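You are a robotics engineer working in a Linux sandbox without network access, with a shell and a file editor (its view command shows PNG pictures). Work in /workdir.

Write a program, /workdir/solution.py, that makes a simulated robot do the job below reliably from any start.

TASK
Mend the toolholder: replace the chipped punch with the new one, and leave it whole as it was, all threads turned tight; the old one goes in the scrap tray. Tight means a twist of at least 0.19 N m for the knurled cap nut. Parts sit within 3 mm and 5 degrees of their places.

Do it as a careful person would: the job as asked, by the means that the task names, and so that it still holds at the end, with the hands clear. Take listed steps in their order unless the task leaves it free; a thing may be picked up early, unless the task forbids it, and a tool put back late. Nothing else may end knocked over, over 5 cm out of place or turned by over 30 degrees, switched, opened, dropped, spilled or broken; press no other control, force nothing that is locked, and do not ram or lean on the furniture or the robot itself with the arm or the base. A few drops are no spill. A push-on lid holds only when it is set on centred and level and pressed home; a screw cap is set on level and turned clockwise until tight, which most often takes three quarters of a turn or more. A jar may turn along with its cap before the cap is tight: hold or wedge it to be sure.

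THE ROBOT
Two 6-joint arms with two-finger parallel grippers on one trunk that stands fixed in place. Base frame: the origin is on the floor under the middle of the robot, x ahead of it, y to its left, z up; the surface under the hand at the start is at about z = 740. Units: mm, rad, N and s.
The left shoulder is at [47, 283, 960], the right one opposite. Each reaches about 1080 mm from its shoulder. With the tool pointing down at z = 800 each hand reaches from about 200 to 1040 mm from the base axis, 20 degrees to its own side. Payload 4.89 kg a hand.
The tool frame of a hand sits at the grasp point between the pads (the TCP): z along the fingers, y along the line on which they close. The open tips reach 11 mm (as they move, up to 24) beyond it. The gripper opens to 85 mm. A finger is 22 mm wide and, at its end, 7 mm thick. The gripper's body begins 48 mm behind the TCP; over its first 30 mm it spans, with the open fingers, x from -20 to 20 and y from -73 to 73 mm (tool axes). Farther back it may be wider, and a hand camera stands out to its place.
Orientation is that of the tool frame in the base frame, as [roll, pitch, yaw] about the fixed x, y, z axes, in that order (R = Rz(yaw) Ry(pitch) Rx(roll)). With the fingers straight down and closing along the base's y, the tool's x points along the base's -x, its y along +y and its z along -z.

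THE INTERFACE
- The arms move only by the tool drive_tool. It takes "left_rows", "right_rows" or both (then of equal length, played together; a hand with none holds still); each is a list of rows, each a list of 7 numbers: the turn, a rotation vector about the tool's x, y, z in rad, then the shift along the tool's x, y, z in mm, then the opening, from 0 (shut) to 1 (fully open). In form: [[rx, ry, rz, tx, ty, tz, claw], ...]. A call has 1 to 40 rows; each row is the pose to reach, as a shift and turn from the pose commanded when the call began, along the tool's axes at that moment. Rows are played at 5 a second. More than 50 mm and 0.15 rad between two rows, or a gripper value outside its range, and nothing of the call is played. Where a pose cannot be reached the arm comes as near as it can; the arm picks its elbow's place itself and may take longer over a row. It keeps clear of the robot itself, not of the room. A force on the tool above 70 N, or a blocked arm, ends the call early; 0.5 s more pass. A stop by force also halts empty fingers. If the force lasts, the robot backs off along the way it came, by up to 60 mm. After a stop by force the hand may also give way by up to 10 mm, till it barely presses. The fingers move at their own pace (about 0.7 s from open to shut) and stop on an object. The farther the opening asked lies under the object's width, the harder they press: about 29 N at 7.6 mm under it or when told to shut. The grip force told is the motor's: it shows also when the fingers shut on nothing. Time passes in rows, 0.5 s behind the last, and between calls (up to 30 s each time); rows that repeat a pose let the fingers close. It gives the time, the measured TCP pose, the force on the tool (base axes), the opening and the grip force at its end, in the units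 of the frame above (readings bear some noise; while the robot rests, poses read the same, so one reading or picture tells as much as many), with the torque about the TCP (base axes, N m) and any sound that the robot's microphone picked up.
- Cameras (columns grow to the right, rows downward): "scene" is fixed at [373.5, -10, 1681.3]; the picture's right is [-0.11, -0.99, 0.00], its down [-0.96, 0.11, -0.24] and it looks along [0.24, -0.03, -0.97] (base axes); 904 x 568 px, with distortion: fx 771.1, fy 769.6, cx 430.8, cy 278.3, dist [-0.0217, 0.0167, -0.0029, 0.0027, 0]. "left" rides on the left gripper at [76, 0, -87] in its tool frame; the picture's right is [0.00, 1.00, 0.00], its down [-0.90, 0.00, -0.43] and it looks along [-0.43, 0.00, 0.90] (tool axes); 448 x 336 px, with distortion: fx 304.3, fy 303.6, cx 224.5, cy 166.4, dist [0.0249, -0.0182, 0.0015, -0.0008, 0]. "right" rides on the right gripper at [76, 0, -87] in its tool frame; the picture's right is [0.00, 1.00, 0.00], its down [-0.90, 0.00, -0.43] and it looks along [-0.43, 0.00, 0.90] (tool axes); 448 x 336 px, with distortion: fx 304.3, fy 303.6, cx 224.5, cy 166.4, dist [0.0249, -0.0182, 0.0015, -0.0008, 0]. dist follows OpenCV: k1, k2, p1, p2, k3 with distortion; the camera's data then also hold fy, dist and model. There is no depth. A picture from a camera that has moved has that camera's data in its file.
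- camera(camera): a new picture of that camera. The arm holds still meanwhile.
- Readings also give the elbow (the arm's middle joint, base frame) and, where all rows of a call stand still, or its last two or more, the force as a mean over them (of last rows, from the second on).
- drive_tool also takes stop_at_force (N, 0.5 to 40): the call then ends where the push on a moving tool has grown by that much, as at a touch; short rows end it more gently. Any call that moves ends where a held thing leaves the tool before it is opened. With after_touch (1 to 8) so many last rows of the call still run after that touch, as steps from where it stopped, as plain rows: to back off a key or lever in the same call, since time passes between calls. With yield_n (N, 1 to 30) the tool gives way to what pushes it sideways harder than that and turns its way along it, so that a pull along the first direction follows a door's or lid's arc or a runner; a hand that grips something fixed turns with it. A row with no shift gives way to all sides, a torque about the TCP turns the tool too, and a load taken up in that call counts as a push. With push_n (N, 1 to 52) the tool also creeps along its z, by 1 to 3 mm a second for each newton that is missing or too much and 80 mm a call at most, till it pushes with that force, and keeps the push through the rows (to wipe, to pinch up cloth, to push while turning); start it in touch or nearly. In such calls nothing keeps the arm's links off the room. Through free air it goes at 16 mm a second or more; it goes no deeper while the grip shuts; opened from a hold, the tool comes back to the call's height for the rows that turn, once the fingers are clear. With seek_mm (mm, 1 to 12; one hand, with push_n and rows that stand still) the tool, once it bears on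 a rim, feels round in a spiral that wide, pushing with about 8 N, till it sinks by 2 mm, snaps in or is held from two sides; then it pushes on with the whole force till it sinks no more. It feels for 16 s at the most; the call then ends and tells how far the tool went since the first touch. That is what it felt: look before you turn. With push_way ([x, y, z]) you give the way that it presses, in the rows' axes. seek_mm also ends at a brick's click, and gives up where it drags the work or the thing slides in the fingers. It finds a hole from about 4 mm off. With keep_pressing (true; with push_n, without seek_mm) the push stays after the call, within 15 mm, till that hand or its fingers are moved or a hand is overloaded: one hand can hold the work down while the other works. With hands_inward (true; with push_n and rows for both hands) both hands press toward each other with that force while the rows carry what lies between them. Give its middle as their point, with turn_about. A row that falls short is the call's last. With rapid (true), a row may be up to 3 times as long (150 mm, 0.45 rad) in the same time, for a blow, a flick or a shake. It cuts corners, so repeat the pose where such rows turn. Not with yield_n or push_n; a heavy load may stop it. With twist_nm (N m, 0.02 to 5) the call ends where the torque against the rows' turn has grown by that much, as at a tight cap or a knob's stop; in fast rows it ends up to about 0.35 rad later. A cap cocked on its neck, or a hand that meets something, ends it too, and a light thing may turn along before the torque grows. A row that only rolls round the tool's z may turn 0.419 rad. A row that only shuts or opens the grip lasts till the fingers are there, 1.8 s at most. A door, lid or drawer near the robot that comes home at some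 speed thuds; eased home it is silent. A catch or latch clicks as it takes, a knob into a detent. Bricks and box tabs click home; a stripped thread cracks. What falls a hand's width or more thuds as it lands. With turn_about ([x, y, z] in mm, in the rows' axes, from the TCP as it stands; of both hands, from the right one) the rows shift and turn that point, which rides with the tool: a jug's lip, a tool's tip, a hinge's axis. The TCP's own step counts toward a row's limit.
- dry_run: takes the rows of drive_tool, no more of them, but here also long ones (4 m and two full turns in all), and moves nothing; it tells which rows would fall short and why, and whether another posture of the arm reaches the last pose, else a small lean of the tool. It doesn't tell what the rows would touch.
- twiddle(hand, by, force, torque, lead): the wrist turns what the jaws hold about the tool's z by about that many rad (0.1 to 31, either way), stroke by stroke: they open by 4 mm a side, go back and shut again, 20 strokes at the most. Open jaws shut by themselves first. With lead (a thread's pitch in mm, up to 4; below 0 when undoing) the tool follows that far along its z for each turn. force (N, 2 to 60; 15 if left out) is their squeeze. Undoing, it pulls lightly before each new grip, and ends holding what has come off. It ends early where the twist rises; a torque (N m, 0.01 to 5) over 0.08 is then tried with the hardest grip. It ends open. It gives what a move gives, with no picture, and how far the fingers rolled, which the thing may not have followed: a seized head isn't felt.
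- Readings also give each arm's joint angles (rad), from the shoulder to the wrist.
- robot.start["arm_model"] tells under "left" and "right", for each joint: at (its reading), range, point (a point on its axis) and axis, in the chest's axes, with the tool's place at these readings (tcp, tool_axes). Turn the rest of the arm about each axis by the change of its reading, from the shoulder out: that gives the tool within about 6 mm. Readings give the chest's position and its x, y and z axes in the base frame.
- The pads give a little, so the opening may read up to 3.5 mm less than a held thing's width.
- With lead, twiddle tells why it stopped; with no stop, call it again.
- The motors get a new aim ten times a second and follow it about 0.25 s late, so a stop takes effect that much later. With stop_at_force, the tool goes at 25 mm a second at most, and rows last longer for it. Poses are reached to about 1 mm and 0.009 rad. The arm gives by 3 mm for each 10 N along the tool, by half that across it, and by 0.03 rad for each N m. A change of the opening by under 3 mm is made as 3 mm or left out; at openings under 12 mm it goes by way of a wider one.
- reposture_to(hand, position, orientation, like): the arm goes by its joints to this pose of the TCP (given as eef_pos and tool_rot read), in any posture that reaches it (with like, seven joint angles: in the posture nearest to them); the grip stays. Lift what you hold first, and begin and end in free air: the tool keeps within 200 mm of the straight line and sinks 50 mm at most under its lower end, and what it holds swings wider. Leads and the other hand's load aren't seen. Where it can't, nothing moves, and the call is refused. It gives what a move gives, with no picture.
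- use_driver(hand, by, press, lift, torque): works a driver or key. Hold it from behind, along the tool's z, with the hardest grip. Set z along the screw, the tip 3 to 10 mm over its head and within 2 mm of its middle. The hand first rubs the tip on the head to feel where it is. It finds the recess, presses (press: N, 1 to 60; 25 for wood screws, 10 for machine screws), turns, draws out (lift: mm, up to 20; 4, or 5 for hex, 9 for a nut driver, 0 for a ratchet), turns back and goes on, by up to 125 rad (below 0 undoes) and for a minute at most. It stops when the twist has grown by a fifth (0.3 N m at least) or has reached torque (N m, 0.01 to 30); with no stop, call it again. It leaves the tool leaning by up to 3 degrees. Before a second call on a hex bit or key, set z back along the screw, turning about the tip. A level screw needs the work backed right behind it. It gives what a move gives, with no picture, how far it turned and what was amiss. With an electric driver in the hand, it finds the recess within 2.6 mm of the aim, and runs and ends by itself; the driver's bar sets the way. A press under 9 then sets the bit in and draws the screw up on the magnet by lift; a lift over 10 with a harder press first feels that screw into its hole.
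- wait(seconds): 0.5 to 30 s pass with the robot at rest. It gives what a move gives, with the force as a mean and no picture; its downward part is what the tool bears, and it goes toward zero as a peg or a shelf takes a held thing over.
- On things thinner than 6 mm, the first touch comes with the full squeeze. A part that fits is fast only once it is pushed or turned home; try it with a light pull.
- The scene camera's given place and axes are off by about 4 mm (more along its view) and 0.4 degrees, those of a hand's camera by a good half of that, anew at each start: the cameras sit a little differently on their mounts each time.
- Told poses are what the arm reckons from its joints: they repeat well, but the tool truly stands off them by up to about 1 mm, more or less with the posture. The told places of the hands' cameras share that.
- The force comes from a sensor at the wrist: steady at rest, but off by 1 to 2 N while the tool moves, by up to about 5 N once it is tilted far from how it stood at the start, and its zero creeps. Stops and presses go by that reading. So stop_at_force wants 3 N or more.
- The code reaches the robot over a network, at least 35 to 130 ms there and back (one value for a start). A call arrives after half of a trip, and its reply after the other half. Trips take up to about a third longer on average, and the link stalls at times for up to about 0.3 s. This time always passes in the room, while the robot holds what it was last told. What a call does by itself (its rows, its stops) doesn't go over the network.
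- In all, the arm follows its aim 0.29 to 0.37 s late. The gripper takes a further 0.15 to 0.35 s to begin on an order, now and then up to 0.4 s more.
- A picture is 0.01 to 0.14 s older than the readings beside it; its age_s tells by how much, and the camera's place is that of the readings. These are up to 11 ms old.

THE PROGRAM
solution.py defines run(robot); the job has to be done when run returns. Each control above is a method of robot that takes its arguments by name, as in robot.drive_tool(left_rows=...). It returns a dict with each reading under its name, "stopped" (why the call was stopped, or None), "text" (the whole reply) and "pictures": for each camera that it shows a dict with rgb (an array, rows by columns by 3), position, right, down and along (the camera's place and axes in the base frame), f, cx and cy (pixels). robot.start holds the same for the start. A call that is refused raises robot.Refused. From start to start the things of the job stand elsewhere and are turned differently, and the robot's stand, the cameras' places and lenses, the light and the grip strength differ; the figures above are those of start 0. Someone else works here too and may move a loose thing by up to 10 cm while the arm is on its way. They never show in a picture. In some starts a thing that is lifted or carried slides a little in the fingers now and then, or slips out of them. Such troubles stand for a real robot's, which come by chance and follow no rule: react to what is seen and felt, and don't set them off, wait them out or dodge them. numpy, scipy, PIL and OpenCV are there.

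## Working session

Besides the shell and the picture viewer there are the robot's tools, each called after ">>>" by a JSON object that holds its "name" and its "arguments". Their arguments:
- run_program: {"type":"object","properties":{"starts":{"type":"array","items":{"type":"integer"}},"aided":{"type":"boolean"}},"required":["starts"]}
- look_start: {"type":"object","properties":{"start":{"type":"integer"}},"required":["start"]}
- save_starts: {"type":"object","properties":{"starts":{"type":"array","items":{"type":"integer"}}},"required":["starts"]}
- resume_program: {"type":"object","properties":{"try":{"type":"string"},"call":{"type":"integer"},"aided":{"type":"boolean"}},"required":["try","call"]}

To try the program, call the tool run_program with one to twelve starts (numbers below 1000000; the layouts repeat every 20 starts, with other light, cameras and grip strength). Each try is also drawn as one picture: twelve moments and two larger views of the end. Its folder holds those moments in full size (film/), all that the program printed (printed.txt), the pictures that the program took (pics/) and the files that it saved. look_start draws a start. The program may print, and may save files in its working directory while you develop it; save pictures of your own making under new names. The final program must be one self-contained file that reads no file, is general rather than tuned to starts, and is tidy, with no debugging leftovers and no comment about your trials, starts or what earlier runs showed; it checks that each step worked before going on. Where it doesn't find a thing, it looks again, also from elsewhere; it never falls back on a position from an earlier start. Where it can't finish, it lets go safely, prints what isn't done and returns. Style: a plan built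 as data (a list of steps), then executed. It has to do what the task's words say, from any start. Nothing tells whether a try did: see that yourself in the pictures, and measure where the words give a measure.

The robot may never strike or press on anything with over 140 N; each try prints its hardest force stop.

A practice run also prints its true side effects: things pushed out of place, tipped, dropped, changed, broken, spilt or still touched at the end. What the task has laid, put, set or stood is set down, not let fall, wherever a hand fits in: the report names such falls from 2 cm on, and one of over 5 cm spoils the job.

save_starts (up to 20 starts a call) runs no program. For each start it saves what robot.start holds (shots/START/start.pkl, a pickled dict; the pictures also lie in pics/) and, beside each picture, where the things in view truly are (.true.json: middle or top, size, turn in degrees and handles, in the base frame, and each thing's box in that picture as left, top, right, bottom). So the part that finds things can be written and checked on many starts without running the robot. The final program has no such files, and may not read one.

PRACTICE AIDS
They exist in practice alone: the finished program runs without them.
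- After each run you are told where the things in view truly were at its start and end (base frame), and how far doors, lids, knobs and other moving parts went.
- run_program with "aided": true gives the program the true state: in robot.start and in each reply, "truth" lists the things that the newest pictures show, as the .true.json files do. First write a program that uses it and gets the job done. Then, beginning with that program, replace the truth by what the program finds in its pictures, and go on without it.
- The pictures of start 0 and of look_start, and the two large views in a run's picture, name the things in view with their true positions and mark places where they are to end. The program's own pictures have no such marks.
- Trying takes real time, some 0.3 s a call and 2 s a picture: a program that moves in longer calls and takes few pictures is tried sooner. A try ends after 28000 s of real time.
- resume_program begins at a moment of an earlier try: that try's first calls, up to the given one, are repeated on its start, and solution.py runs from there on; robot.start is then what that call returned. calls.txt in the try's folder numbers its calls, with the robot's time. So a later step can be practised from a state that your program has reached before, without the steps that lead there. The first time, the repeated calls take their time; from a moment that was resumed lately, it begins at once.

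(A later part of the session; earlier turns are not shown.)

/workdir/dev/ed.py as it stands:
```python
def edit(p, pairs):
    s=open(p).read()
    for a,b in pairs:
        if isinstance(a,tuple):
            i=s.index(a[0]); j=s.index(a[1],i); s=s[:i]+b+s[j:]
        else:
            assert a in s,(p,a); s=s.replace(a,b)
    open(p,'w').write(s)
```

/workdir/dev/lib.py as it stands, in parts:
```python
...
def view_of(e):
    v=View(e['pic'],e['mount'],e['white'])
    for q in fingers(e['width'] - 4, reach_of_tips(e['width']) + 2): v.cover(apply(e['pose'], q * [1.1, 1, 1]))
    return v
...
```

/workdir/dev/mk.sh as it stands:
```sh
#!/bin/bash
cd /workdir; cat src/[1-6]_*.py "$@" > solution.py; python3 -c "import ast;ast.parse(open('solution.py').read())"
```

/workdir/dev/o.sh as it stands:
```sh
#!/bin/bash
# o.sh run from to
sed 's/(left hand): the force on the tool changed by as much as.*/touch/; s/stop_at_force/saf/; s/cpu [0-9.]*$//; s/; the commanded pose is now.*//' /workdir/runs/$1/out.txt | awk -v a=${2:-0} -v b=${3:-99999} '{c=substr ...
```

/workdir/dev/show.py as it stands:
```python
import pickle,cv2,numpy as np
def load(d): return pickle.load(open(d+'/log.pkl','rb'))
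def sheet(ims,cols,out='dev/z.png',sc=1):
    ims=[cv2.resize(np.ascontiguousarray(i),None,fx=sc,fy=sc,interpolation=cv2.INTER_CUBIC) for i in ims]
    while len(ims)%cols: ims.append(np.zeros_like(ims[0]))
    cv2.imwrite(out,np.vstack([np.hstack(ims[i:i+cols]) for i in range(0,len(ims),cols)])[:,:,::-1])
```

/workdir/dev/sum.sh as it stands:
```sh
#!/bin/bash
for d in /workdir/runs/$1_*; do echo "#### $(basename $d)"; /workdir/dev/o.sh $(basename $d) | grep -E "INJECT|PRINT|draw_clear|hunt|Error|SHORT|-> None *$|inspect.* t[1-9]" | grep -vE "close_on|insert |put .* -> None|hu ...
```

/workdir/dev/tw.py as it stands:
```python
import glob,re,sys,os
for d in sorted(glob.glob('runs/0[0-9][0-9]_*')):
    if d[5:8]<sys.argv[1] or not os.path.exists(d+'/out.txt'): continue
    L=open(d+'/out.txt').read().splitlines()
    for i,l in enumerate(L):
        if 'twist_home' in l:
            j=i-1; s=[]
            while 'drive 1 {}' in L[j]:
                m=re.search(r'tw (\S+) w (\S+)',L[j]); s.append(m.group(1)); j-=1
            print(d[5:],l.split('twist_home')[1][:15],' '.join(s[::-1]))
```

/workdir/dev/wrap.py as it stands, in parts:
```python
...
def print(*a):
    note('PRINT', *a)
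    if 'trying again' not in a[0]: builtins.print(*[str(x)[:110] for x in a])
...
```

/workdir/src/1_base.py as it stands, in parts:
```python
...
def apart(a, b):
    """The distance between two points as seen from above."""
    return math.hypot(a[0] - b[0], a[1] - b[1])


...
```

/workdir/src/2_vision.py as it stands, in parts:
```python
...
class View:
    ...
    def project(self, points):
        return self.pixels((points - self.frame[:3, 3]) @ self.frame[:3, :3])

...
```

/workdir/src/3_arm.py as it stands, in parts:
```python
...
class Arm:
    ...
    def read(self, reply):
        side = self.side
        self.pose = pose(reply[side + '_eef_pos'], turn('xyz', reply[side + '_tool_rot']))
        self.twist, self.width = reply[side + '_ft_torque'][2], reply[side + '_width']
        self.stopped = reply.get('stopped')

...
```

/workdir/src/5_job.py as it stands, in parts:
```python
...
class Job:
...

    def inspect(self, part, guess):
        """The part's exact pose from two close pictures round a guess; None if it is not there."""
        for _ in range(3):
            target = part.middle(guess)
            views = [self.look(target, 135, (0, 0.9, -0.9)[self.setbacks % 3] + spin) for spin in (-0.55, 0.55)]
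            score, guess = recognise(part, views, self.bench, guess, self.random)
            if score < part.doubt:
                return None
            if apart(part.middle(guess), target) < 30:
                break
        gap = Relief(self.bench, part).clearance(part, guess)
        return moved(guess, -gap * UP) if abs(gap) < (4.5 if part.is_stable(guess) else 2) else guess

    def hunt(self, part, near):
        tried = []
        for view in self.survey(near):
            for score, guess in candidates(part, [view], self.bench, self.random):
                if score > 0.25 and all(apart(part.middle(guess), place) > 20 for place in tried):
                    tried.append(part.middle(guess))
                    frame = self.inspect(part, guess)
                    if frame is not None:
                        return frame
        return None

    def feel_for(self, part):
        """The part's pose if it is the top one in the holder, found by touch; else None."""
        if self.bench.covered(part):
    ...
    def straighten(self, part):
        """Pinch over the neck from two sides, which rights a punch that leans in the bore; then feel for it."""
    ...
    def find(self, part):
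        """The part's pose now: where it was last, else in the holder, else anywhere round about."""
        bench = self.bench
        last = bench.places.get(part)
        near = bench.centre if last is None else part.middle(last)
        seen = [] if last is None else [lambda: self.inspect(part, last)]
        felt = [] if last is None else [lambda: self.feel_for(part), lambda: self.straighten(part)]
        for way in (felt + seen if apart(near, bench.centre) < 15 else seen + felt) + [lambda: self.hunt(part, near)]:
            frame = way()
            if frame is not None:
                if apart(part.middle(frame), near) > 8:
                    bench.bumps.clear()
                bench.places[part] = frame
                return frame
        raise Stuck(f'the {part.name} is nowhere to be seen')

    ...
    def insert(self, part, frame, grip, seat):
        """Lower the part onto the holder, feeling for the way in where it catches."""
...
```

```bash
cd /workdir && cat dev/lib.py && cat > dev/flip.py <<'EOF'
from lib import *
tiles={}
for d in sorted(glob.glob('runs/02[12]_*')):
    L=load(d)
    for e in L:
        for n in ('sleeve','washer'):
            T=e['truth'].get(n)
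            if not T or n not in e['seen'] or apart(T['centre'],e['pose'][:3,3])>10 or apart(T['centre'],e['holder'][:3,3])<20: continue
            k=(n,int(round(T['tilt']/90)))
            if len(tiles.setdefault(k,[]))>=6 or any(x[0]==d for x in tiles[k][:-1]): continue
            v=view_of(e); u,w=np.rint(v.project(np.array(T['centre'],float))).astype(int)
            im=np.asarray(e['pic']['rgb'])[max(0,w-32):w+32,max(0,u-32):u+32]
            if im.shape[:2]==(64,64): tiles[k].append((d,cv2.resize(im,None,fx=3.2,fy=3.2,interpolation=cv2.INTER_CUBIC)))
rows=[]
for k in sorted(tiles):
    r=[t for _,t in tiles[k]]; r+= [np.zeros_like(r[0])]*(6-len(r)); rows.append(np.hstack(r)); print(k)
cv2.imwrite('dev/z.png',np.vstack(rows)[...,::-1])
EOF
python3 dev/flip.py
```

```text
import sys,glob,json,time,pickle; sys.path.insert(0,'/workdir/dev')
from show import load,sheet
for f in sorted(glob.glob('/workdir/src/[1-5]_*.py')): exec(compile(open(f).read(),f,'exec'))
np.set_printoptions(suppress=True,linewidth=170,precision=2)
def draw(view,shape,frame,pad=14,col=(0,255,0),text=''):
    pts,px,n=traces(shape,view,np.linalg.inv(view.frame)@frame)
    if not len(px): return np.zeros((300,300,3),np.uint8)
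    c=px.mean(0); r=int(max(np.ptp(px,axis=0))/2+pad)
    k=300/(2*r)
    M=np.array([[k,0,150-k*c[0]],[0,k,150-k*c[1]]])
    im=cv2.warpAffine(view.rgb,M,(300,300),flags=cv2.INTER_CUBIC)
    im=(255*(im.clip(0,255)/255)**0.75).astype(np.uint8)
    for p in px[::2]*k+M[:,2]: cv2.circle(im,(int(p[0]*16),int(p[1]*16)),14,col,-1,cv2.LINE_AA,4)
    cv2.putText(im,text,(3,14),0,0.45,(255,255,0),1)
    return im
def truth_of(s):
    d={}
    for f in glob.glob(f'/workdir/shots/{s}/pics/*.true.json'): d.update({t['name']:t for t in json.load(open(f))['things']})
    return d
PARTS={p.name:p for p in (OLD,NEW,SLEEVE,WASHER,NUT)}
def view_of(e):
    v=View(e['pic'],e['mount'],e['white'])
    for q in fingers(e['width'] - 4, reach_of_tips(e['width']) + 2): v.cover(apply(e['pose'], q * [1.1, 1, 1]))
    return v
def bench_of(e):
    b=Bench(e['holder']); b.tray=e['tray']; b.places={PARTS[n]:f for n,f in e['places'].items()}; return b
('sleeve', 0)
('sleeve', 1)
('sleeve', 2)
('washer', 0)
('washer', 2)
```

View /workdir/dev/z.png

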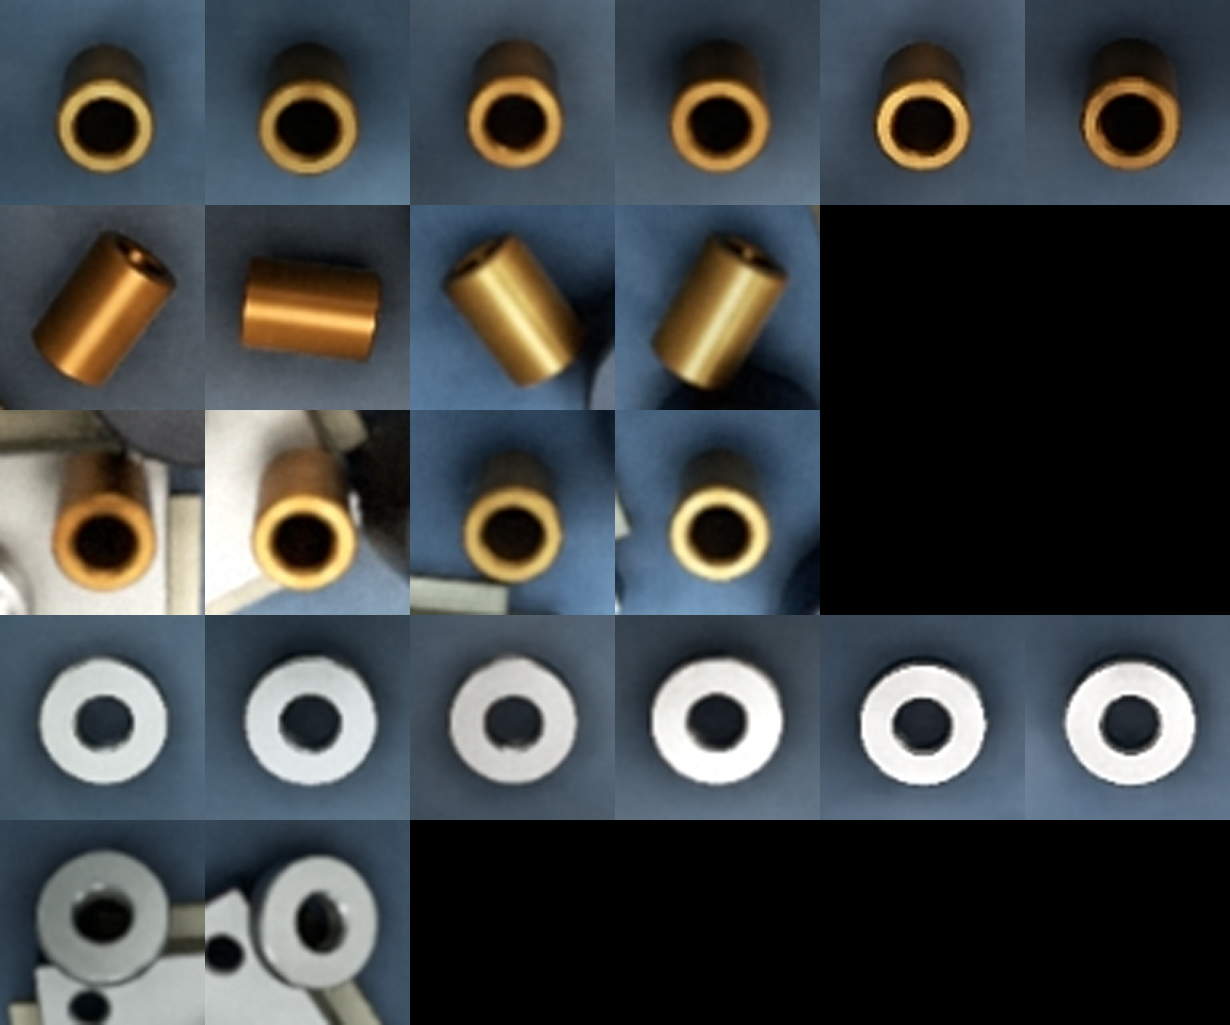

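```bash
cd /workdir && cat > /tmp/e.py <<'EOF'
import sys; sys.path.insert(0,'dev')
from ed import edit
edit('src/5_job.py',[
("    def inspect(self, part, guess):","    def inspect(self, part, guess, strictness=1.0):"),
("if score < part.doubt:","if score < strictness * part.doubt:"),
("    def hunt(self, part, near):\n","    def hunt(self, part, near, strictness):\n        \"\"\"Go over the bench and inspect whatever looks like the part.\"\"\"\n"),
("frame = self.inspect(part, guess)\n                    if","frame = self.inspect(part, guess, strictness)\n                    if"),
("""        seen = [] if last is None else [lambda: self.inspect(part, last)]
        felt = [] if last is None else [lambda: self.feel_for(part), lambda: self.straighten(part)]
        for way in (felt + seen if apart(near, bench.centre) < 15 else seen + felt) + [lambda: self.hunt(part, near)]:
            frame = way()
""","""        seen = [] if last is None else [partial(self.inspect, part, last)]
        felt = [] if last is None else [partial(self.feel_for, part), partial(self.straighten, part)]
        sought = [partial(self.hunt, part, near, strictness) for strictness in (1.0, 0.7)]
        for way in (felt + seen if apart(near, bench.centre) < 15 else seen + felt) + sought:
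            frame = way()
"""),
("""                        return frame
        return None

    def feel_for""","""                        return frame
        self.setbacks += 1
        return None

    def feel_for"""),
])
EOF
python3 /tmp/e.py && dev/mk.sh dev/wrap.py && awk 'length>120{print FILENAME": "FNR": "length}' src/*; python3 -m pyflakes solution.py 2>&1 | head
```

```text
python3.13: No module named pyflakes
```

>>> {"name": "run_program", "arguments": {"starts": [100,101,102,103,104,105,106,107,108,109,110,111], "aided": true}}

```text
start 100: the program ran to its end; ended at 559 s after 232 calls; force stops 0; side effects: none; picture: runs/023_start100/film.png
truly, at the start (base frame, mm): punch middle [629.0, 145.0, 789.0], turned 171.0 degrees; knurled cap nut middle [610.0, 10.0, 805.0], turned -90.0 degrees; chipped punch middle [610.0, 10.0, 807.0], turned -90.0 degrees; holder scrap top [620.0, -185.0, 756.0], turned -90.0 degrees; scrap tray middle [620.0, -185.0, 766.0], turned -90.0 degrees; toolholder middle [610.0, 10.0, 774.0], turned -90.0 degrees; toolholder board middle [610.0, 10.0, 749.0], turned -90.0 degrees; toolholder leaflet middle [866.0, -9.0, 873.0], turned -89.0 degrees
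truly, at the end (base frame, mm): punch middle [610.0, 9.0, 807.0], turned 170.0 degrees; knurled cap nut middle [610.0, 9.0, 804.0], turned -169.0 degrees; chipped punch middle [633.0, -187.0, 765.0], turned 91.0 degrees; holder scrap top [621.0, -186.0, 756.0], turned -90.0 degrees; cloth middle [526.0, -670.0, 761.0], its own corners [[436.0, -755.0, 750.0], [436.0, -649.0, 747.0], [604.0, -665.0, 741.0], [538.0, -773.0, 746.0]], 23% lying open
The toolholder is mended.

start 101: the program ran to its end; ended at 554 s after 248 calls; force stops 0; side effects: none; picture: runs/023_start101/film.png
truly, at the start (base frame, mm): punch middle [715.0, 131.0, 789.0], turned 31.0 degrees; knurled cap nut middle [660.0, 10.0, 805.0], turned -90.0 degrees; chipped punch middle [660.0, 10.0, 807.0], turned -90.0 degrees; holder scrap top [670.0, -185.0, 756.0], turned -90.0 degrees; scrap tray middle [670.0, -185.0, 766.0], turned -90.0 degrees; toolholder middle [660.0, 10.0, 774.0], turned -90.0 degrees; toolholder board middle [660.0, 10.0, 749.0], turned -90.0 degrees; toolholder leaflet middle [908.0, 86.0, 873.0], turned -90.0 degrees
truly, at the end (base frame, mm): punch middle [660.0, 10.0, 807.0], turned 30.0 degrees; knurled cap nut middle [660.0, 10.0, 804.0], turned -180.0 degrees; chipped punch middle [670.0, -185.0, 765.0], turned 89.0 degrees; holder scrap top [670.0, -185.0, 756.0], turned -90.0 degrees; cloth middle [576.0, -670.0, 761.0], its own corners [[486.0, -755.0, 750.0], [486.0, -649.0, 747.0], [654.0, -665.0, 741.0], [588.0, -773.0, 746.0]], 23% lying open
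The toolholder is mended.

start 102: the program ran to its end; ended at 517 s after 220 calls; force stops 0; side effects: none; picture: runs/023_start102/film.png
truly, at the start (base frame, mm): punch middle [673.0, -165.0, 789.0], turned 19.0 degrees; knurled cap nut middle [610.0, -90.0, 805.0], turned -90.0 degrees; chipped punch middle [610.0, -90.0, 807.0], turned -90.0 degrees; holder scrap top [620.0, -285.0, 756.0], turned -90.0 degrees; scrap tray middle [620.0, -285.0, 766.0], turned -90.0 degrees; toolholder middle [610.0, -90.0, 774.0], turned -90.0 degrees; toolholder board middle [610.0, -90.0, 749.0], turned -90.0 degrees; toolholder leaflet middle [863.0, -166.0, 873.0], turned -91.0 degrees
truly, at the end (base frame, mm): punch middle [611.0, -89.0, 807.0], turned 18.0 degrees; knurled cap nut middle [610.0, -89.0, 804.0], turned -162.0 degrees; chipped punch middle [624.0, -284.0, 764.0], turned 88.0 degrees; holder scrap top [620.0, -285.0, 756.0], turned -90.0 degrees; cloth middle [526.0, -770.0, 761.0], its own corners [[436.0, -855.0, 750.0], [436.0, -749.0, 747.0], [604.0, -764.0, 741.0], [538.0, -873.0, 746.0]], 23% lying open; scrap tray middle [620.0, -285.0, 766.0], turned -90.0 degrees
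The toolholder is mended.

start 103: the program ran to its end; ended at 625 s after 299 calls; force stops 0; side effects: none; picture: runs/023_start103/film.png
truly, at the start (base frame, mm): punch middle [937.0, 125.0, 789.0], turned 66.0 degrees; knurled cap nut middle [860.0, 60.0, 805.0], turned -90.0 degrees; chipped punch middle [860.0, 60.0, 807.0], turned -90.0 degrees; holder scrap top [870.0, -135.0, 756.0], turned -90.0 degrees
truly, at the end (base frame, mm): punch middle [860.0, 60.0, 807.0], turned 64.0 degrees; knurled cap nut middle [860.0, 60.0, 804.0], turned 180.0 degrees; chipped punch middle [864.0, -135.0, 765.0], turned 88.0 degrees; holder scrap top [870.0, -135.0, 756.0], turned -90.0 degrees
The toolholder is mended.

start 104: the program ran to its end; ended at 538 s after 236 calls; force stops 0; side effects: none; picture: runs/023_start104/film.png
truly, at the start (base frame, mm): punch middle [631.0, 234.0, 789.0], turned -125.0 degrees; knurled cap nut middle [660.0, 110.0, 805.0], turned -90.0 degrees; chipped punch middle [660.0, 110.0, 807.0], turned -90.0 degrees; holder scrap top [670.0, -85.0, 756.0], turned -90.0 degrees; scrap tray middle [670.0, -85.0, 766.0], turned -90.0 degrees; toolholder middle [660.0, 110.0, 774.0], turned -90.0 degrees; toolholder board middle [660.0, 110.0, 749.0], turned -90.0 degrees
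truly, at the end (base frame, mm): punch middle [660.0, 110.0, 807.0], turned -125.0 degrees; knurled cap nut middle [660.0, 110.0, 804.0], turned 174.0 degrees; chipped punch middle [669.0, -87.0, 765.0], turned 89.0 degrees; holder scrap top [670.0, -85.0, 756.0], turned -90.0 degrees; cloth middle [576.0, -570.0, 761.0], its own corners [[486.0, -655.0, 750.0], [486.0, -549.0, 747.0], [654.0, -565.0, 741.0], [588.0, -673.0, 746.0]], 23% lying open
The toolholder is mended.

start 105: the program ran to its end; ended at 523 s after 228 calls; force stops 0; side effects: none; picture: runs/023_start105/film.png
truly, at the start (base frame, mm): punch middle [778.0, 183.0, 789.0], turned 158.0 degrees; knurled cap nut middle [660.0, 60.0, 805.0], turned -90.0 degrees; chipped punch middle [660.0, 60.0, 807.0], turned -90.0 degrees; holder scrap top [670.0, -135.0, 756.0], turned -90.0 degrees; scrap tray middle [670.0, -135.0, 766.0], turned -90.0 degrees; toolholder middle [660.0, 60.0, 774.0], turned -90.0 degrees; toolholder board middle [660.0, 60.0, 749.0], turned -90.0 degrees
truly, at the end (base frame, mm): punch middle [660.0, 59.0, 807.0], turned 157.0 degrees; knurled cap nut middle [660.0, 60.0, 804.0], turned -179.0 degrees; chipped punch middle [670.0, -137.0, 765.0], turned 89.0 degrees; holder scrap top [670.0, -135.0, 756.0], turned -90.0 degrees; cloth middle [576.0, -620.0, 761.0], its own corners [[486.0, -705.0, 750.0], [486.0, -599.0, 747.0], [654.0, -615.0, 741.0], [588.0, -723.0, 746.0]], 23% lying open
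The toolholder is mended.

start 106: the program ran to its end; ended at 496 s after 221 calls; force stops 0; side effects: none; picture: runs/023_start106/film.png
truly, at the start (base frame, mm): punch middle [725.0, -50.0, 789.0], turned -1.0 degrees; knurled cap nut middle [660.0, -40.0, 805.0], turned -90.0 degrees; chipped punch middle [660.0, -40.0, 807.0], turned -90.0 degrees; holder scrap top [670.0, -235.0, 756.0], turned -90.0 degrees; scrap tray middle [670.0, -235.0, 766.0], turned -90.0 degrees; toolholder middle [660.0, -40.0, 774.0], turned -90.0 degrees; toolholder board middle [660.0, -40.0, 749.0], turned -90.0 degrees
truly, at the end (base frame, mm): punch middle [660.0, -41.0, 807.0], turned -2.0 degrees; knurled cap nut middle [660.0, -40.0, 804.0], turned -167.0 degrees; chipped punch middle [670.0, -237.0, 765.0], turned 89.0 degrees; holder scrap top [670.0, -235.0, 756.0], turned -90.0 degrees; cloth middle [576.0, -720.0, 761.0], its own corners [[486.0, -805.0, 750.0], [486.0, -699.0, 747.0], [654.0, -715.0, 741.0], [588.0, -823.0, 746.0]], 23% lying open
The toolholder is mended.

start 107: the program ran to its end; ended at 521 s after 221 calls; force stops 0; side effects: none; picture: runs/023_start107/film.png
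truly, at the start (base frame, mm): punch middle [729.0, 80.0, 789.0], turned -56.0 degrees; knurled cap nut middle [710.0, -90.0, 805.0], turned -90.0 degrees; chipped punch middle [710.0, -90.0, 807.0], turned -90.0 degrees; holder scrap top [720.0, -285.0, 756.0], turned -90.0 degrees; scrap tray middle [720.0, -285.0, 766.0], turned -90.0 degrees; toolholder middle [710.0, -90.0, 774.0], turned -90.0 degrees; toolholder board middle [710.0, -90.0, 749.0], turned -90.0 degrees
truly, at the end (base frame, mm): punch middle [710.0, -90.0, 807.0], turned -57.0 degrees; knurled cap nut middle [710.0, -90.0, 804.0], turned -166.0 degrees; chipped punch middle [717.0, -286.0, 765.0], turned 89.0 degrees; holder scrap top [720.0, -285.0, 756.0], turned -90.0 degrees; cloth middle [626.0, -770.0, 761.0], its own corners [[536.0, -855.0, 750.0], [536.0, -749.0, 747.0], [704.0, -765.0, 741.0], [638.0, -873.0, 746.0]], 23% lying open
The toolholder is mended.

start 108: the program ran to its end; ended at 506 s after 227 calls; force stops 0; side effects: none; picture: runs/023_start108/film.png
truly, at the start (base frame, mm): punch middle [694.0, 26.0, 789.0], turned 117.0 degrees; knurled cap nut middle [660.0, 110.0, 805.0], turned -90.0 degrees; chipped punch middle [660.0, 110.0, 807.0], turned -90.0 degrees; holder scrap top [670.0, -85.0, 756.0], turned -90.0 degrees; scrap tray middle [670.0, -85.0, 766.0], turned -90.0 degrees; toolholder middle [660.0, 110.0, 774.0], turned -90.0 degrees; toolholder board middle [660.0, 110.0, 749.0], turned -90.0 degrees
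truly, at the end (base frame, mm): punch middle [660.0, 110.0, 807.0], turned 116.0 degrees; knurled cap nut middle [660.0, 110.0, 804.0], turned 178.0 degrees; chipped punch middle [669.0, -86.0, 765.0], turned 89.0 degrees; holder scrap top [670.0, -85.0, 756.0], turned -90.0 degrees; cloth middle [576.0, -570.0, 761.0], its own corners [[486.0, -655.0, 750.0], [486.0, -549.0, 747.0], [654.0, -565.0, 741.0], [588.0, -673.0, 746.0]], 23% lying open
The toolholder is mended.

start 109: the program ran to its end; ended at 544 s after 241 calls; force stops 0; side effects: none; picture: runs/023_start109/film.png
truly, at the start (base frame, mm): punch middle [732.0, 219.0, 789.0], turned 76.0 degrees; knurled cap nut middle [610.0, 10.0, 805.0], turned -90.0 degrees; chipped punch middle [610.0, 10.0, 807.0], turned -90.0 degrees; holder scrap top [620.0, -185.0, 756.0], turned -90.0 degrees; scrap tray middle [620.0, -185.0, 766.0], turned -90.0 degrees; toolholder middle [610.0, 10.0, 774.0], turned -90.0 degrees; toolholder board middle [610.0, 10.0, 749.0], turned -90.0 degrees; toolholder leaflet middle [859.0, -58.0, 873.0], turned -90.0 degrees
truly, at the end (base frame, mm): punch middle [610.0, 9.0, 807.0], turned 76.0 degrees; knurled cap nut middle [610.0, 10.0, 804.0], turned -158.0 degrees; chipped punch middle [618.0, -187.0, 765.0], turned 88.0 degrees; holder scrap top [620.0, -185.0, 756.0], turned -90.0 degrees; cloth middle [526.0, -670.0, 761.0], its own corners [[436.0, -755.0, 750.0], [436.0, -649.0, 747.0], [604.0, -665.0, 741.0], [538.0, -773.0, 746.0]], 23% lying open
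The toolholder is mended.

start 110: the program ran to its end; ended at 512 s after 221 calls; force stops 0; side effects: none; picture: runs/023_start110/film.png
truly, at the start (base frame, mm): punch middle [609.0, 155.0, 789.0], turned 45.0 degrees; knurled cap nut middle [610.0, 60.0, 805.0], turned -90.0 degrees; chipped punch middle [610.0, 60.0, 807.0], turned -90.0 degrees; holder scrap top [620.0, -135.0, 756.0], turned -90.0 degrees; scrap tray middle [620.0, -135.0, 766.0], turned -90.0 degrees; toolholder middle [610.0, 60.0, 774.0], turned -90.0 degrees; toolholder board middle [610.0, 60.0, 749.0], turned -90.0 degrees; toolholder leaflet middle [865.0, 88.0, 873.0], turned -91.0 degrees
truly, at the end (base frame, mm): punch middle [610.0, 60.0, 807.0], turned 44.0 degrees; knurled cap nut middle [610.0, 60.0, 804.0], turned 180.0 degrees; chipped punch middle [620.0, -136.0, 764.0], turned 89.0 degrees; holder scrap top [620.0, -135.0, 756.0], turned -90.0 degrees; cloth middle [526.0, -620.0, 761.0], its own corners [[436.0, -705.0, 750.0], [436.0, -599.0, 747.0], [604.0, -615.0, 741.0], [538.0, -723.0, 746.0]], 23% lying open
The toolholder is mended.

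start 111: the program ran to its end; ended at 531 s after 235 calls; force stops 0; side effects: none; picture: runs/023_start111/film.png
truly, at the start (base frame, mm): punch middle [755.0, 135.0, 789.0], turned -53.0 degrees; knurled cap nut middle [660.0, 60.0, 805.0], turned -90.0 degrees; chipped punch middle [660.0, 60.0, 807.0], turned -90.0 degrees; holder scrap top [670.0, -135.0, 756.0], turned -90.0 degrees; scrap tray middle [670.0, -135.0, 766.0], turned -90.0 degrees; toolholder middle [660.0, 60.0, 774.0], turned -90.0 degrees; toolholder board middle [660.0, 60.0, 749.0], turned -90.0 degrees
truly, at the end (base frame, mm): punch middle [660.0, 60.0, 807.0], turned -56.0 degrees; knurled cap nut middle [660.0, 60.0, 804.0], turned 180.0 degrees; chipped punch middle [670.0, -136.0, 764.0], turned 89.0 degrees; holder scrap top [670.0, -135.0, 756.0], turned -90.0 degrees; cloth middle [576.0, -620.0, 761.0], its own corners [[486.0, -705.0, 750.0], [486.0, -599.0, 747.0], [654.0, -615.0, 741.0], [588.0, -723.0, 746.0]], 23% lying open
The toolholder is mended.
```

```bash
cd /workdir && dev/sum.sh 023 | grep -v "inspect chipped punch.*t94 ->.*t94" | grep -v mended | grep -vE "inspect new punch.* t[0-9] ->" | cut -c1-160; grep -h "slip\|slid" runs/023_*/out.txt | cut -c1-200; python3 dev/tw.py 023; dev/o.sh 023_start100 88 122 | cut -c1-160
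```

```text
#### 023_start100
[106 251] inspect chipped punch [ 657.2 -186.2  767.4] t94 -> [ 671.7 -188.5  792.6] t115 TRUE [636.0, -187.0, 776.0] t113 err [ 2.1 -1.3  1.2] 
[227 548] inspect chipped punch [ 671.7 -188.5  792.6] t115 -> [ 666.  -186.6  787.6] t114 TRUE [633.0, -187.0, 765.0] t94 err [-0.9 -0.7  7.6] 
#### 023_start101
[22 36] inspect new punch [715.3 130.5 752. ] t1 1.00 -> [715.4 131.1 752. ] t0 TRUE [715.0, 131.0, 789.0] t0 err [0.4 0.1 0. ] 
[144 312]  put the sleeve back: the jaws did not close on the sleeve
#### 023_start102
[23 38] inspect new punch [ 673.7 -163.2  752.2] t2 1.00 -> [ 673.7 -163.6  752.4] t0 TRUE [673.0, -165.0, 789.0] t0 err [0.7 1.4 0.4] 
#### 023_start103
[23 37] inspect new punch [935.6 125.1 751.9] t1 1.00 -> [936.3 124.8 751.9] t0 TRUE [937.0, 125.0, 789.0] t0 err [-0.7 -0.2 -0.1] 
[210 426]  put the washer back: the jaws did not close on the washer
#### 023_start104
[152 344]  put the washer back: the jaws did not close on the washer
#### 023_start105
#### 023_start106
[23 37] inspect new punch [726.7 -51.7 752.1] t2 1.00 -> [725.1 -50.6 752.3] t0 TRUE [725.0, -50.0, 789.0] t0 err [ 0.1 -0.6  0.3] 
#### 023_start107
[23 39] inspect new punch [729.2  80.7 753.1] t1 1.00 -> [728.7  80.4 753.1] t0 TRUE [729.0, 80.0, 789.0] t0 err [-0.3  0.4  1.1] 
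#### 023_start108
[22 36] inspect new punch [696.1  23.3 752.1] t1 1.00 -> [694.1  24.9 752.4] t0 TRUE [694.0, 26.0, 789.0] t0 err [ 0.1 -1.1  0.4] 
#### 023_start109
[136 296]  put the sleeve back: the jaws did not close on the sleeve
#### 023_start110
[23 38] inspect new punch [610.  155.2 752.5] t1 1.00 -> [610.2 154.8 752.5] t0 TRUE [609.0, 155.0, 789.0] t0 err [ 1.2 -0.2  0.5] 
#### 023_start111
[36 55] inspect new punch [755.2 135.8 751.7] t1 1.00 -> [755.2 134.9 752.1] t0 TRUE [755.0, 135.0, 789.0] t0 err [ 0.2 -0.1  0.1] 
[166 393] PRINT set the cap nut on: the cap nut slipped out; trying again
[81 176] PRINT take off the sleeve: the sleeve slipped out; trying again
023_start100  -0.02 -> True  0.15 0.18 0.18 0.25 0.28 0.31 0.4
023_start101  -0.01 -> True  0.1 0.13 0.18 0.2 0.23 0.22 0.27 0.3 0.33 0.45
023_start102  0.01 -> True   0.14 0.2 0.2 0.23 0.32 0.34 0.43
023_start103  0.00 -> True   0.17 0.18 0.18 0.21 0.21 0.24 0.27 0.28 0.29 0.4 0.41
023_start104  -0.03 -> True  0.24 0.21 0.25 0.27 0.34 0.38
023_start105  -0.01 -> True  0.11 0.12 0.13 0.1 0.2 0.25 0.24 0.29 0.29 0.32 0.46
023_start106  0.02 -> True   0.22 0.15 0.21 0.28 0.3 0.35 0.41 0.48
023_start107  0.01 -> True   0.15 0.19 0.21 0.25 0.34 0.36 0.39 0.44
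023_start108  0.00 -> True   0.12 0.12 0.15 0.21 0.17 0.18 0.29 0.27 0.27 0.33 0.31 0.4 0.45
023_start109  0.00 -> True   0.14 0.18 0.22 0.21 0.3 0.29 0.34 0.37 0.44
023_start110  0.01 -> True   0.12 0.15 0.24 0.27 0.24 0.38 0.29 0.45
023_start111  0.03 -> True   0.2 0.2 0.26 0.29 0.27 0.31 0.36 0.4 0.49
[89 207]    drive 12 {'saf': 4} [610.9, 7.9, 867.9] F [0.4, 0.6, 2.7] tw 0.01 w 0.0 stopped in row 12 touch
[89 207] gauge 0 92 -> 91.70  
[95 222]    drive 14 {'saf': 6} [593.0, 13.1, 829.5] F [-2.6, -3.0, 0.3] tw 0.42 w 24.0  
[96 224]    drive 1 {} [593.0, 13.1, 829.5] F [-2.6, -2.9, 0.2] tw 0.42 w 12.0  
[96 224] close_on chipped punch [610.6   8.3 770.1] t0 -> None  
[97 226]    drive 8 {'saf': 9} [593.2, 13.1, 864.6] F [-2.4, -2.9, -0.7] tw 0.39 w 12.0  
[99 236]    drive 15 {'saf': 5} [596.7, -186.5, 791.7] F [-2.9, -2.4, 1.2] tw 0.33 w 12.0  
[100 239]    drive 13 {'saf': 4} [596.4, -186.4, 780.7] F [-3.6, -2.1, 1.7] tw 0.28 w 11.7 stopped in row 9 touch
[101 240]    drive 1 {} [596.8, -186.4, 780.6] F [-3.1, -2.1, 0.8] tw 0.27 w 24.3  
[101 240] put [ 657.2 -186.2  767.4] t94 -> None  
[106 251] candidates chipped punch 2 -> ((0.42, [ 675.6 -192.9  778. ] t100), (0.27, [ 778.6 -201.   751.4] t45), (0.24, [ 785.4 -207.7  765.5] t97))
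[106 251] recognise chipped punch 2 -> (0.37, [ 671.7 -188.5  791.1] t115)
[106 251] inspect chipped punch [ 657.2 -186.2  767.4] t94 -> [ 671.7 -188.5  792.6] t115 TRUE [636.0, -187.0, 776.0] t113 err [ 2.1 -1.3  1.2] 
[109 256] == put in the new punch
[113 262] candidates new punch 2 -> ((0.65, [631.1 144.  752.5] t1), (0.13, [672.5 179.7 758.9] t53))
[113 262] recognise new punch 2 -> (0.55, [630.2 144.  752.2] t0)
[113 262] inspect new punch [629.9 144.4 752.4] t0 -> [630.2 144.  752.4] t0 TRUE [629.0, 145.0, 789.0] t0 err [ 1.2 -1.   0.4] 
[116 270]    drive 16 {'saf': 6} [630.6, 143.8, 818.1] F [0.0, 0.4, 0.5] tw -0.01 w 23.7  
[117 272]    drive 1 {} [630.6, 143.8, 818.0] F [0.2, 0.4, 0.7] tw -0.01 w 12.0  
[117 272] close_on new punch [630.2 144.  752.4] t0 -> None  
[118 275]    drive 11 {'saf': 9} [630.1, 143.9, 869.7] F [-0.3, 0.1, -0.5] tw -0.03 w 11.7  
[120 280]    drive 14 {'saf': 6} [611.5, 8.8, 836.1] F [-0.3, 0.9, 1.6] tw -0.01 w 11.7 stopped in row 14 touch
[121 281]    drive 1 {} [611.4, 8.8, 836.1] F [-0.3, 0.5, 1.3] tw -0.01 w 24.0  
[121 281] insert new punch [630.2 144.  752.4] t0 [ 0.  0. 66.] t180 [610.6   8.3 770.4] t0 -> None  
```

```bash
cd /workdir && cat > dev/pv.py <<'EOF'
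from lib import *
L=load('runs/'+sys.argv[1]); n=sys.argv[2]; T=[]
for e in L:
    if any(int(a.split('-')[0])<=e['call']<=int(a.split('-')[-1]) for a in sys.argv[3:]):
        im=np.asarray(e['pic']['rgb']).copy(); t=e['truth'].get(n)
        cv2.putText(im,'%d %s t%s'%(e['call'],t and t['centre'],t and t['tilt']),(3,14),0,0.45,(255,255,0),1); T.append(im)
while len(T)%3: T.append(np.zeros_like(T[0]))
cv2.imwrite('dev/z.png',np.vstack([np.hstack(T[i:i+3]) for i in range(0,len(T),3)])[...,::-1])
EOF
python3 dev/pv.py 023_start100 "chipped punch" 90-110 222-232
```

```text
(no output)
```

View /workdir/dev/z.png

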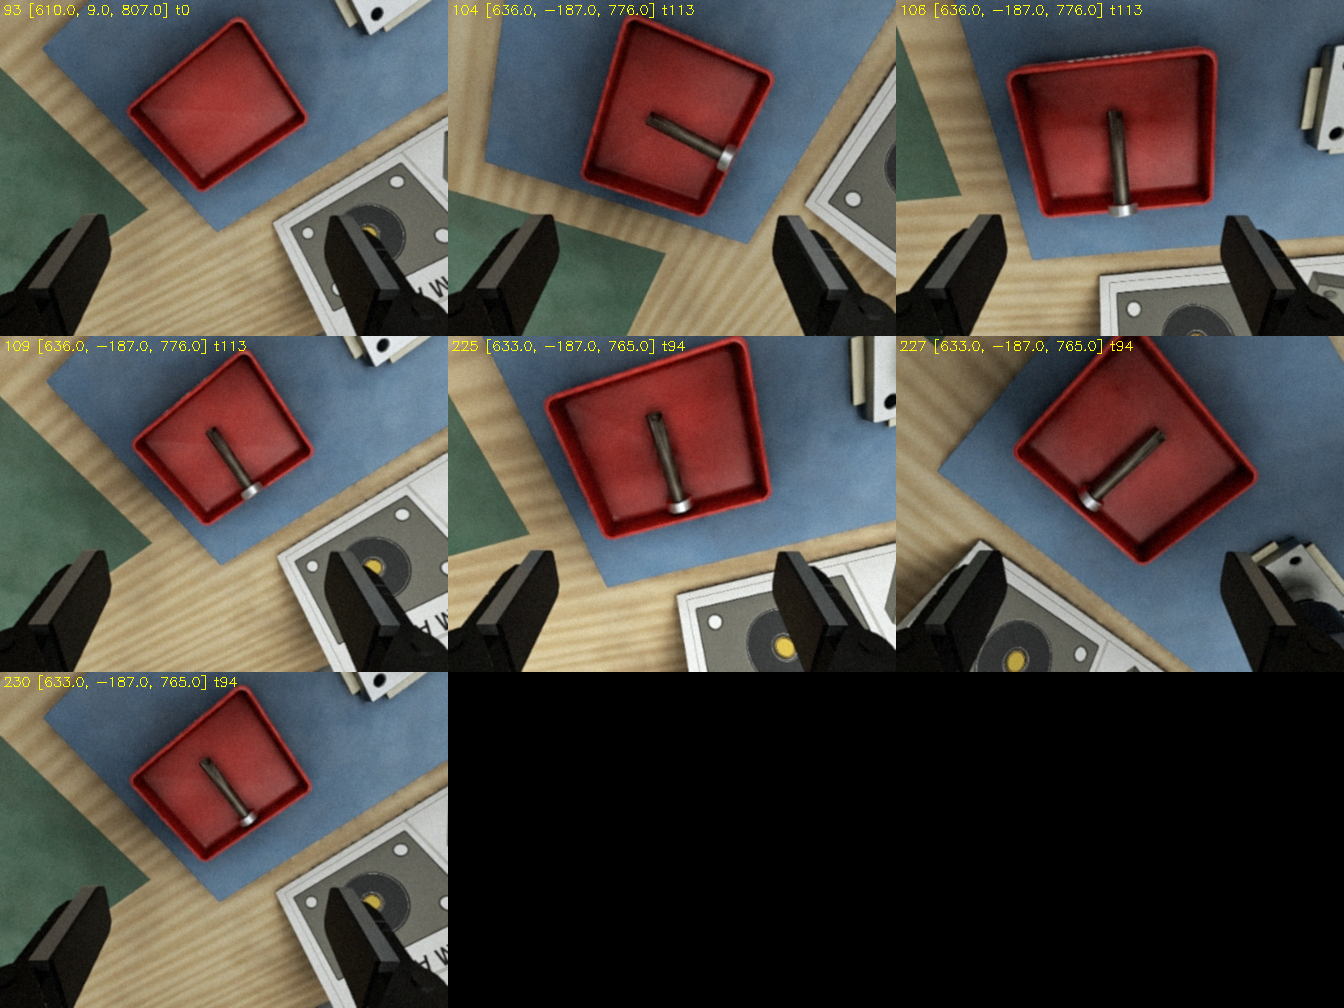

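```bash
cd /workdir && for d in runs/018_* runs/021_* runs/023_*; do dev/o.sh $(basename $d) | grep -B1 "slipped out" | sed "s/^/$(basename $d) /" | cut -c1-170; done; echo; python3 - <<'EOF'
import glob,re
for d in sorted(glob.glob('runs/018_*')+glob.glob('runs/021_*')+glob.glob('runs/023_*')):
    L=open(d+'/out.txt').read().splitlines(); out=[]
    for i,l in enumerate(L):
        if '] put [' in l or '] insert ' in l:
            m=re.search(r'\[([-0-9.]+), ([-0-9.]+), ([-0-9.]+)\] F',L[i-1]); out.append(m.group(3)[1:] if m else '?')
    print(d[5:],' '.join(out), 'seek' if any('seek' in l for l in L) else '')
EOF
```

```text
018_start19 [150 322]    drive 20 {'saf': 9} [647.4, 238.8, 808.1] F [-0.2, 0.0, -0.2] tw 0.0 w 22.0 stopped in row 7 (left hand): the held thing left the tool
018_start19 [150 322] PRINT put the washer back: the washer slipped out; trying again
021_start22 [134 292]    drive 21 {'saf': 9} [612.2, 38.1, 840.7] F [0.0, 0.1, -1.3] tw -0.02 w 12.8 stopped in row 10 (left hand): the held thing left the tool
021_start22 [134 292] PRINT put the sleeve back: the sleeve slipped out; trying again
021_start28 [63 128]    drive 20 {} [607.9, 156.5, 883.5] F [0.2, -0.6, -0.1] tw 0.01 w 41.0 stopped in row 11 (left hand): the held thing left the tool
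021_start28 [63 128] PRINT unscrew the cap nut and put it aside: the cap nut slipped out; trying again
021_start30 [69 153]    drive 6 {} [520.7, -18.2, 877.1] F [-0.3, 0.2, 0.2] tw -0.01 w 20.0 stopped in row 6 (left hand): the held thing left the tool
021_start30 [69 153] PRINT take off the washer: the washer slipped out; trying again
021_start30 --
021_start30 [126 278]    drive 11 {'saf': 9} [608.5, 155.4, 869.9] F [-0.6, 0.0, -1.2] tw -0.01 w 12.0  
021_start30 [127 280] PRINT put in the new punch: the new punch slipped out; trying again
023_start100 [166 393]    drive 21 {'saf': 9} [520.2, 88.2, 883.6] F [0.1, 0.4, 0.1] tw -0.03 w 41.1 stopped in row 21 (left hand): the held thing left the tool
023_start100 [166 393] PRINT set the cap nut on: the cap nut slipped out; trying again
023_start101 [81 176]    drive 15 {'saf': 9} [659.7, 9.5, 895.6] F [-0.7, 0.0, -0.4] tw -0.02 w 10.4 stopped in row 15 (left hand): the held thing left the tool
023_start101 [81 176] PRINT take off the sleeve: the sleeve slipped out; trying again

018_start14 83.8 77.5 95.6 81.3 36.0 22.2 32.9 25.7 
018_start15 83.7 77.4 96.7 81.1 36.7 22.7 33.0 25.8 
018_start16 83.5 76.6 95.6 81.5 35.7 21.8 33.0 25.4 
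018_start17 83.8 77.0 96.0 81.9 36.6 22.3 33.4 25.3 
018_start19 83.5 76.4 95.8 81.5 35.8 22.0 33.1 25.8 
018_start23 83.7 77.2 96.3 81.9 91.1 91.2 36.4 22.3 33.5 25.4 
021_start20 83.7 76.7 96.3 80.8 36.1 22.9 33.4 26.1 
021_start21 82.9 76.7 95.0 80.8 36.2 21.8 32.2 25.0 
021_start22 84.7 78.0 96.0 81.4 36.4 21.1 33.1 25.1 seek
021_start24 83.4 76.9 95.5 80.4 36.4 21.2 33.4 26.1 seek
021_start25 84.4 77.0 96.7 80.4 36.5 22.6 33.2 26.2 
021_start26 83.4 77.3 95.5 81.1 36.1 22.1 33.4 25.6 
021_start27 83.2 76.8 96.0 81.5 35.7 21.9 32.4 25.1 
021_start28 77.5 96.1 81.0 35.5 21.6 33.1 75.3 25.4 seek
021_start29 83.4 76.8 96.2 81.4 36.0 22.5 33.1 25.9 
021_start30 83.3 95.9 81.2 93.4 35.7 21.9 33.0 24.8 
021_start31 83.3 76.5 95.1 80.9 35.4 21.1 32.3 25.1 
021_start38 83.9 77.1 96.0 80.7 92.8 36.0 22.0 32.5 26.1 
023_start100 90.7 77.7 96.5 80.6 36.1 22.7 33.8 25.8 
023_start101 83.3 76.3 96.2 80.4 36.0 22.6 33.1 25.1 
023_start102 84.0 77.4 95.9 81.4 36.7 22.6 33.7 25.6 
023_start103 83.2 77.1 96.0 82.1 90.3 90.4 90.4 91.4 35.3 22.1 32.4 25.5 
023_start104 83.6 77.6 95.7 81.5 36.3 20.3 33.3 26.4 seek
023_start105 84.0 77.0 96.1 81.1 36.5 21.9 33.0 25.5 
023_start106 83.8 77.1 96.3 81.2 36.3 22.5 33.2 25.6 
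023_start107 84.7 78.3 96.8 83.1 37.8 23.4 34.2 26.6 
023_start108 83.7 77.9 95.9 81.0 36.8 22.3 33.5 25.2 seek
023_start109 83.6 77.0 96.0 81.7 36.9 22.4 33.3 26.4 seek
023_start110 83.6 77.1 96.7 80.9 37.1 22.3 34.2 26.0 
023_start111 83.5 76.3 96.0 81.6 37.3 22.2 32.6 25.7 
```

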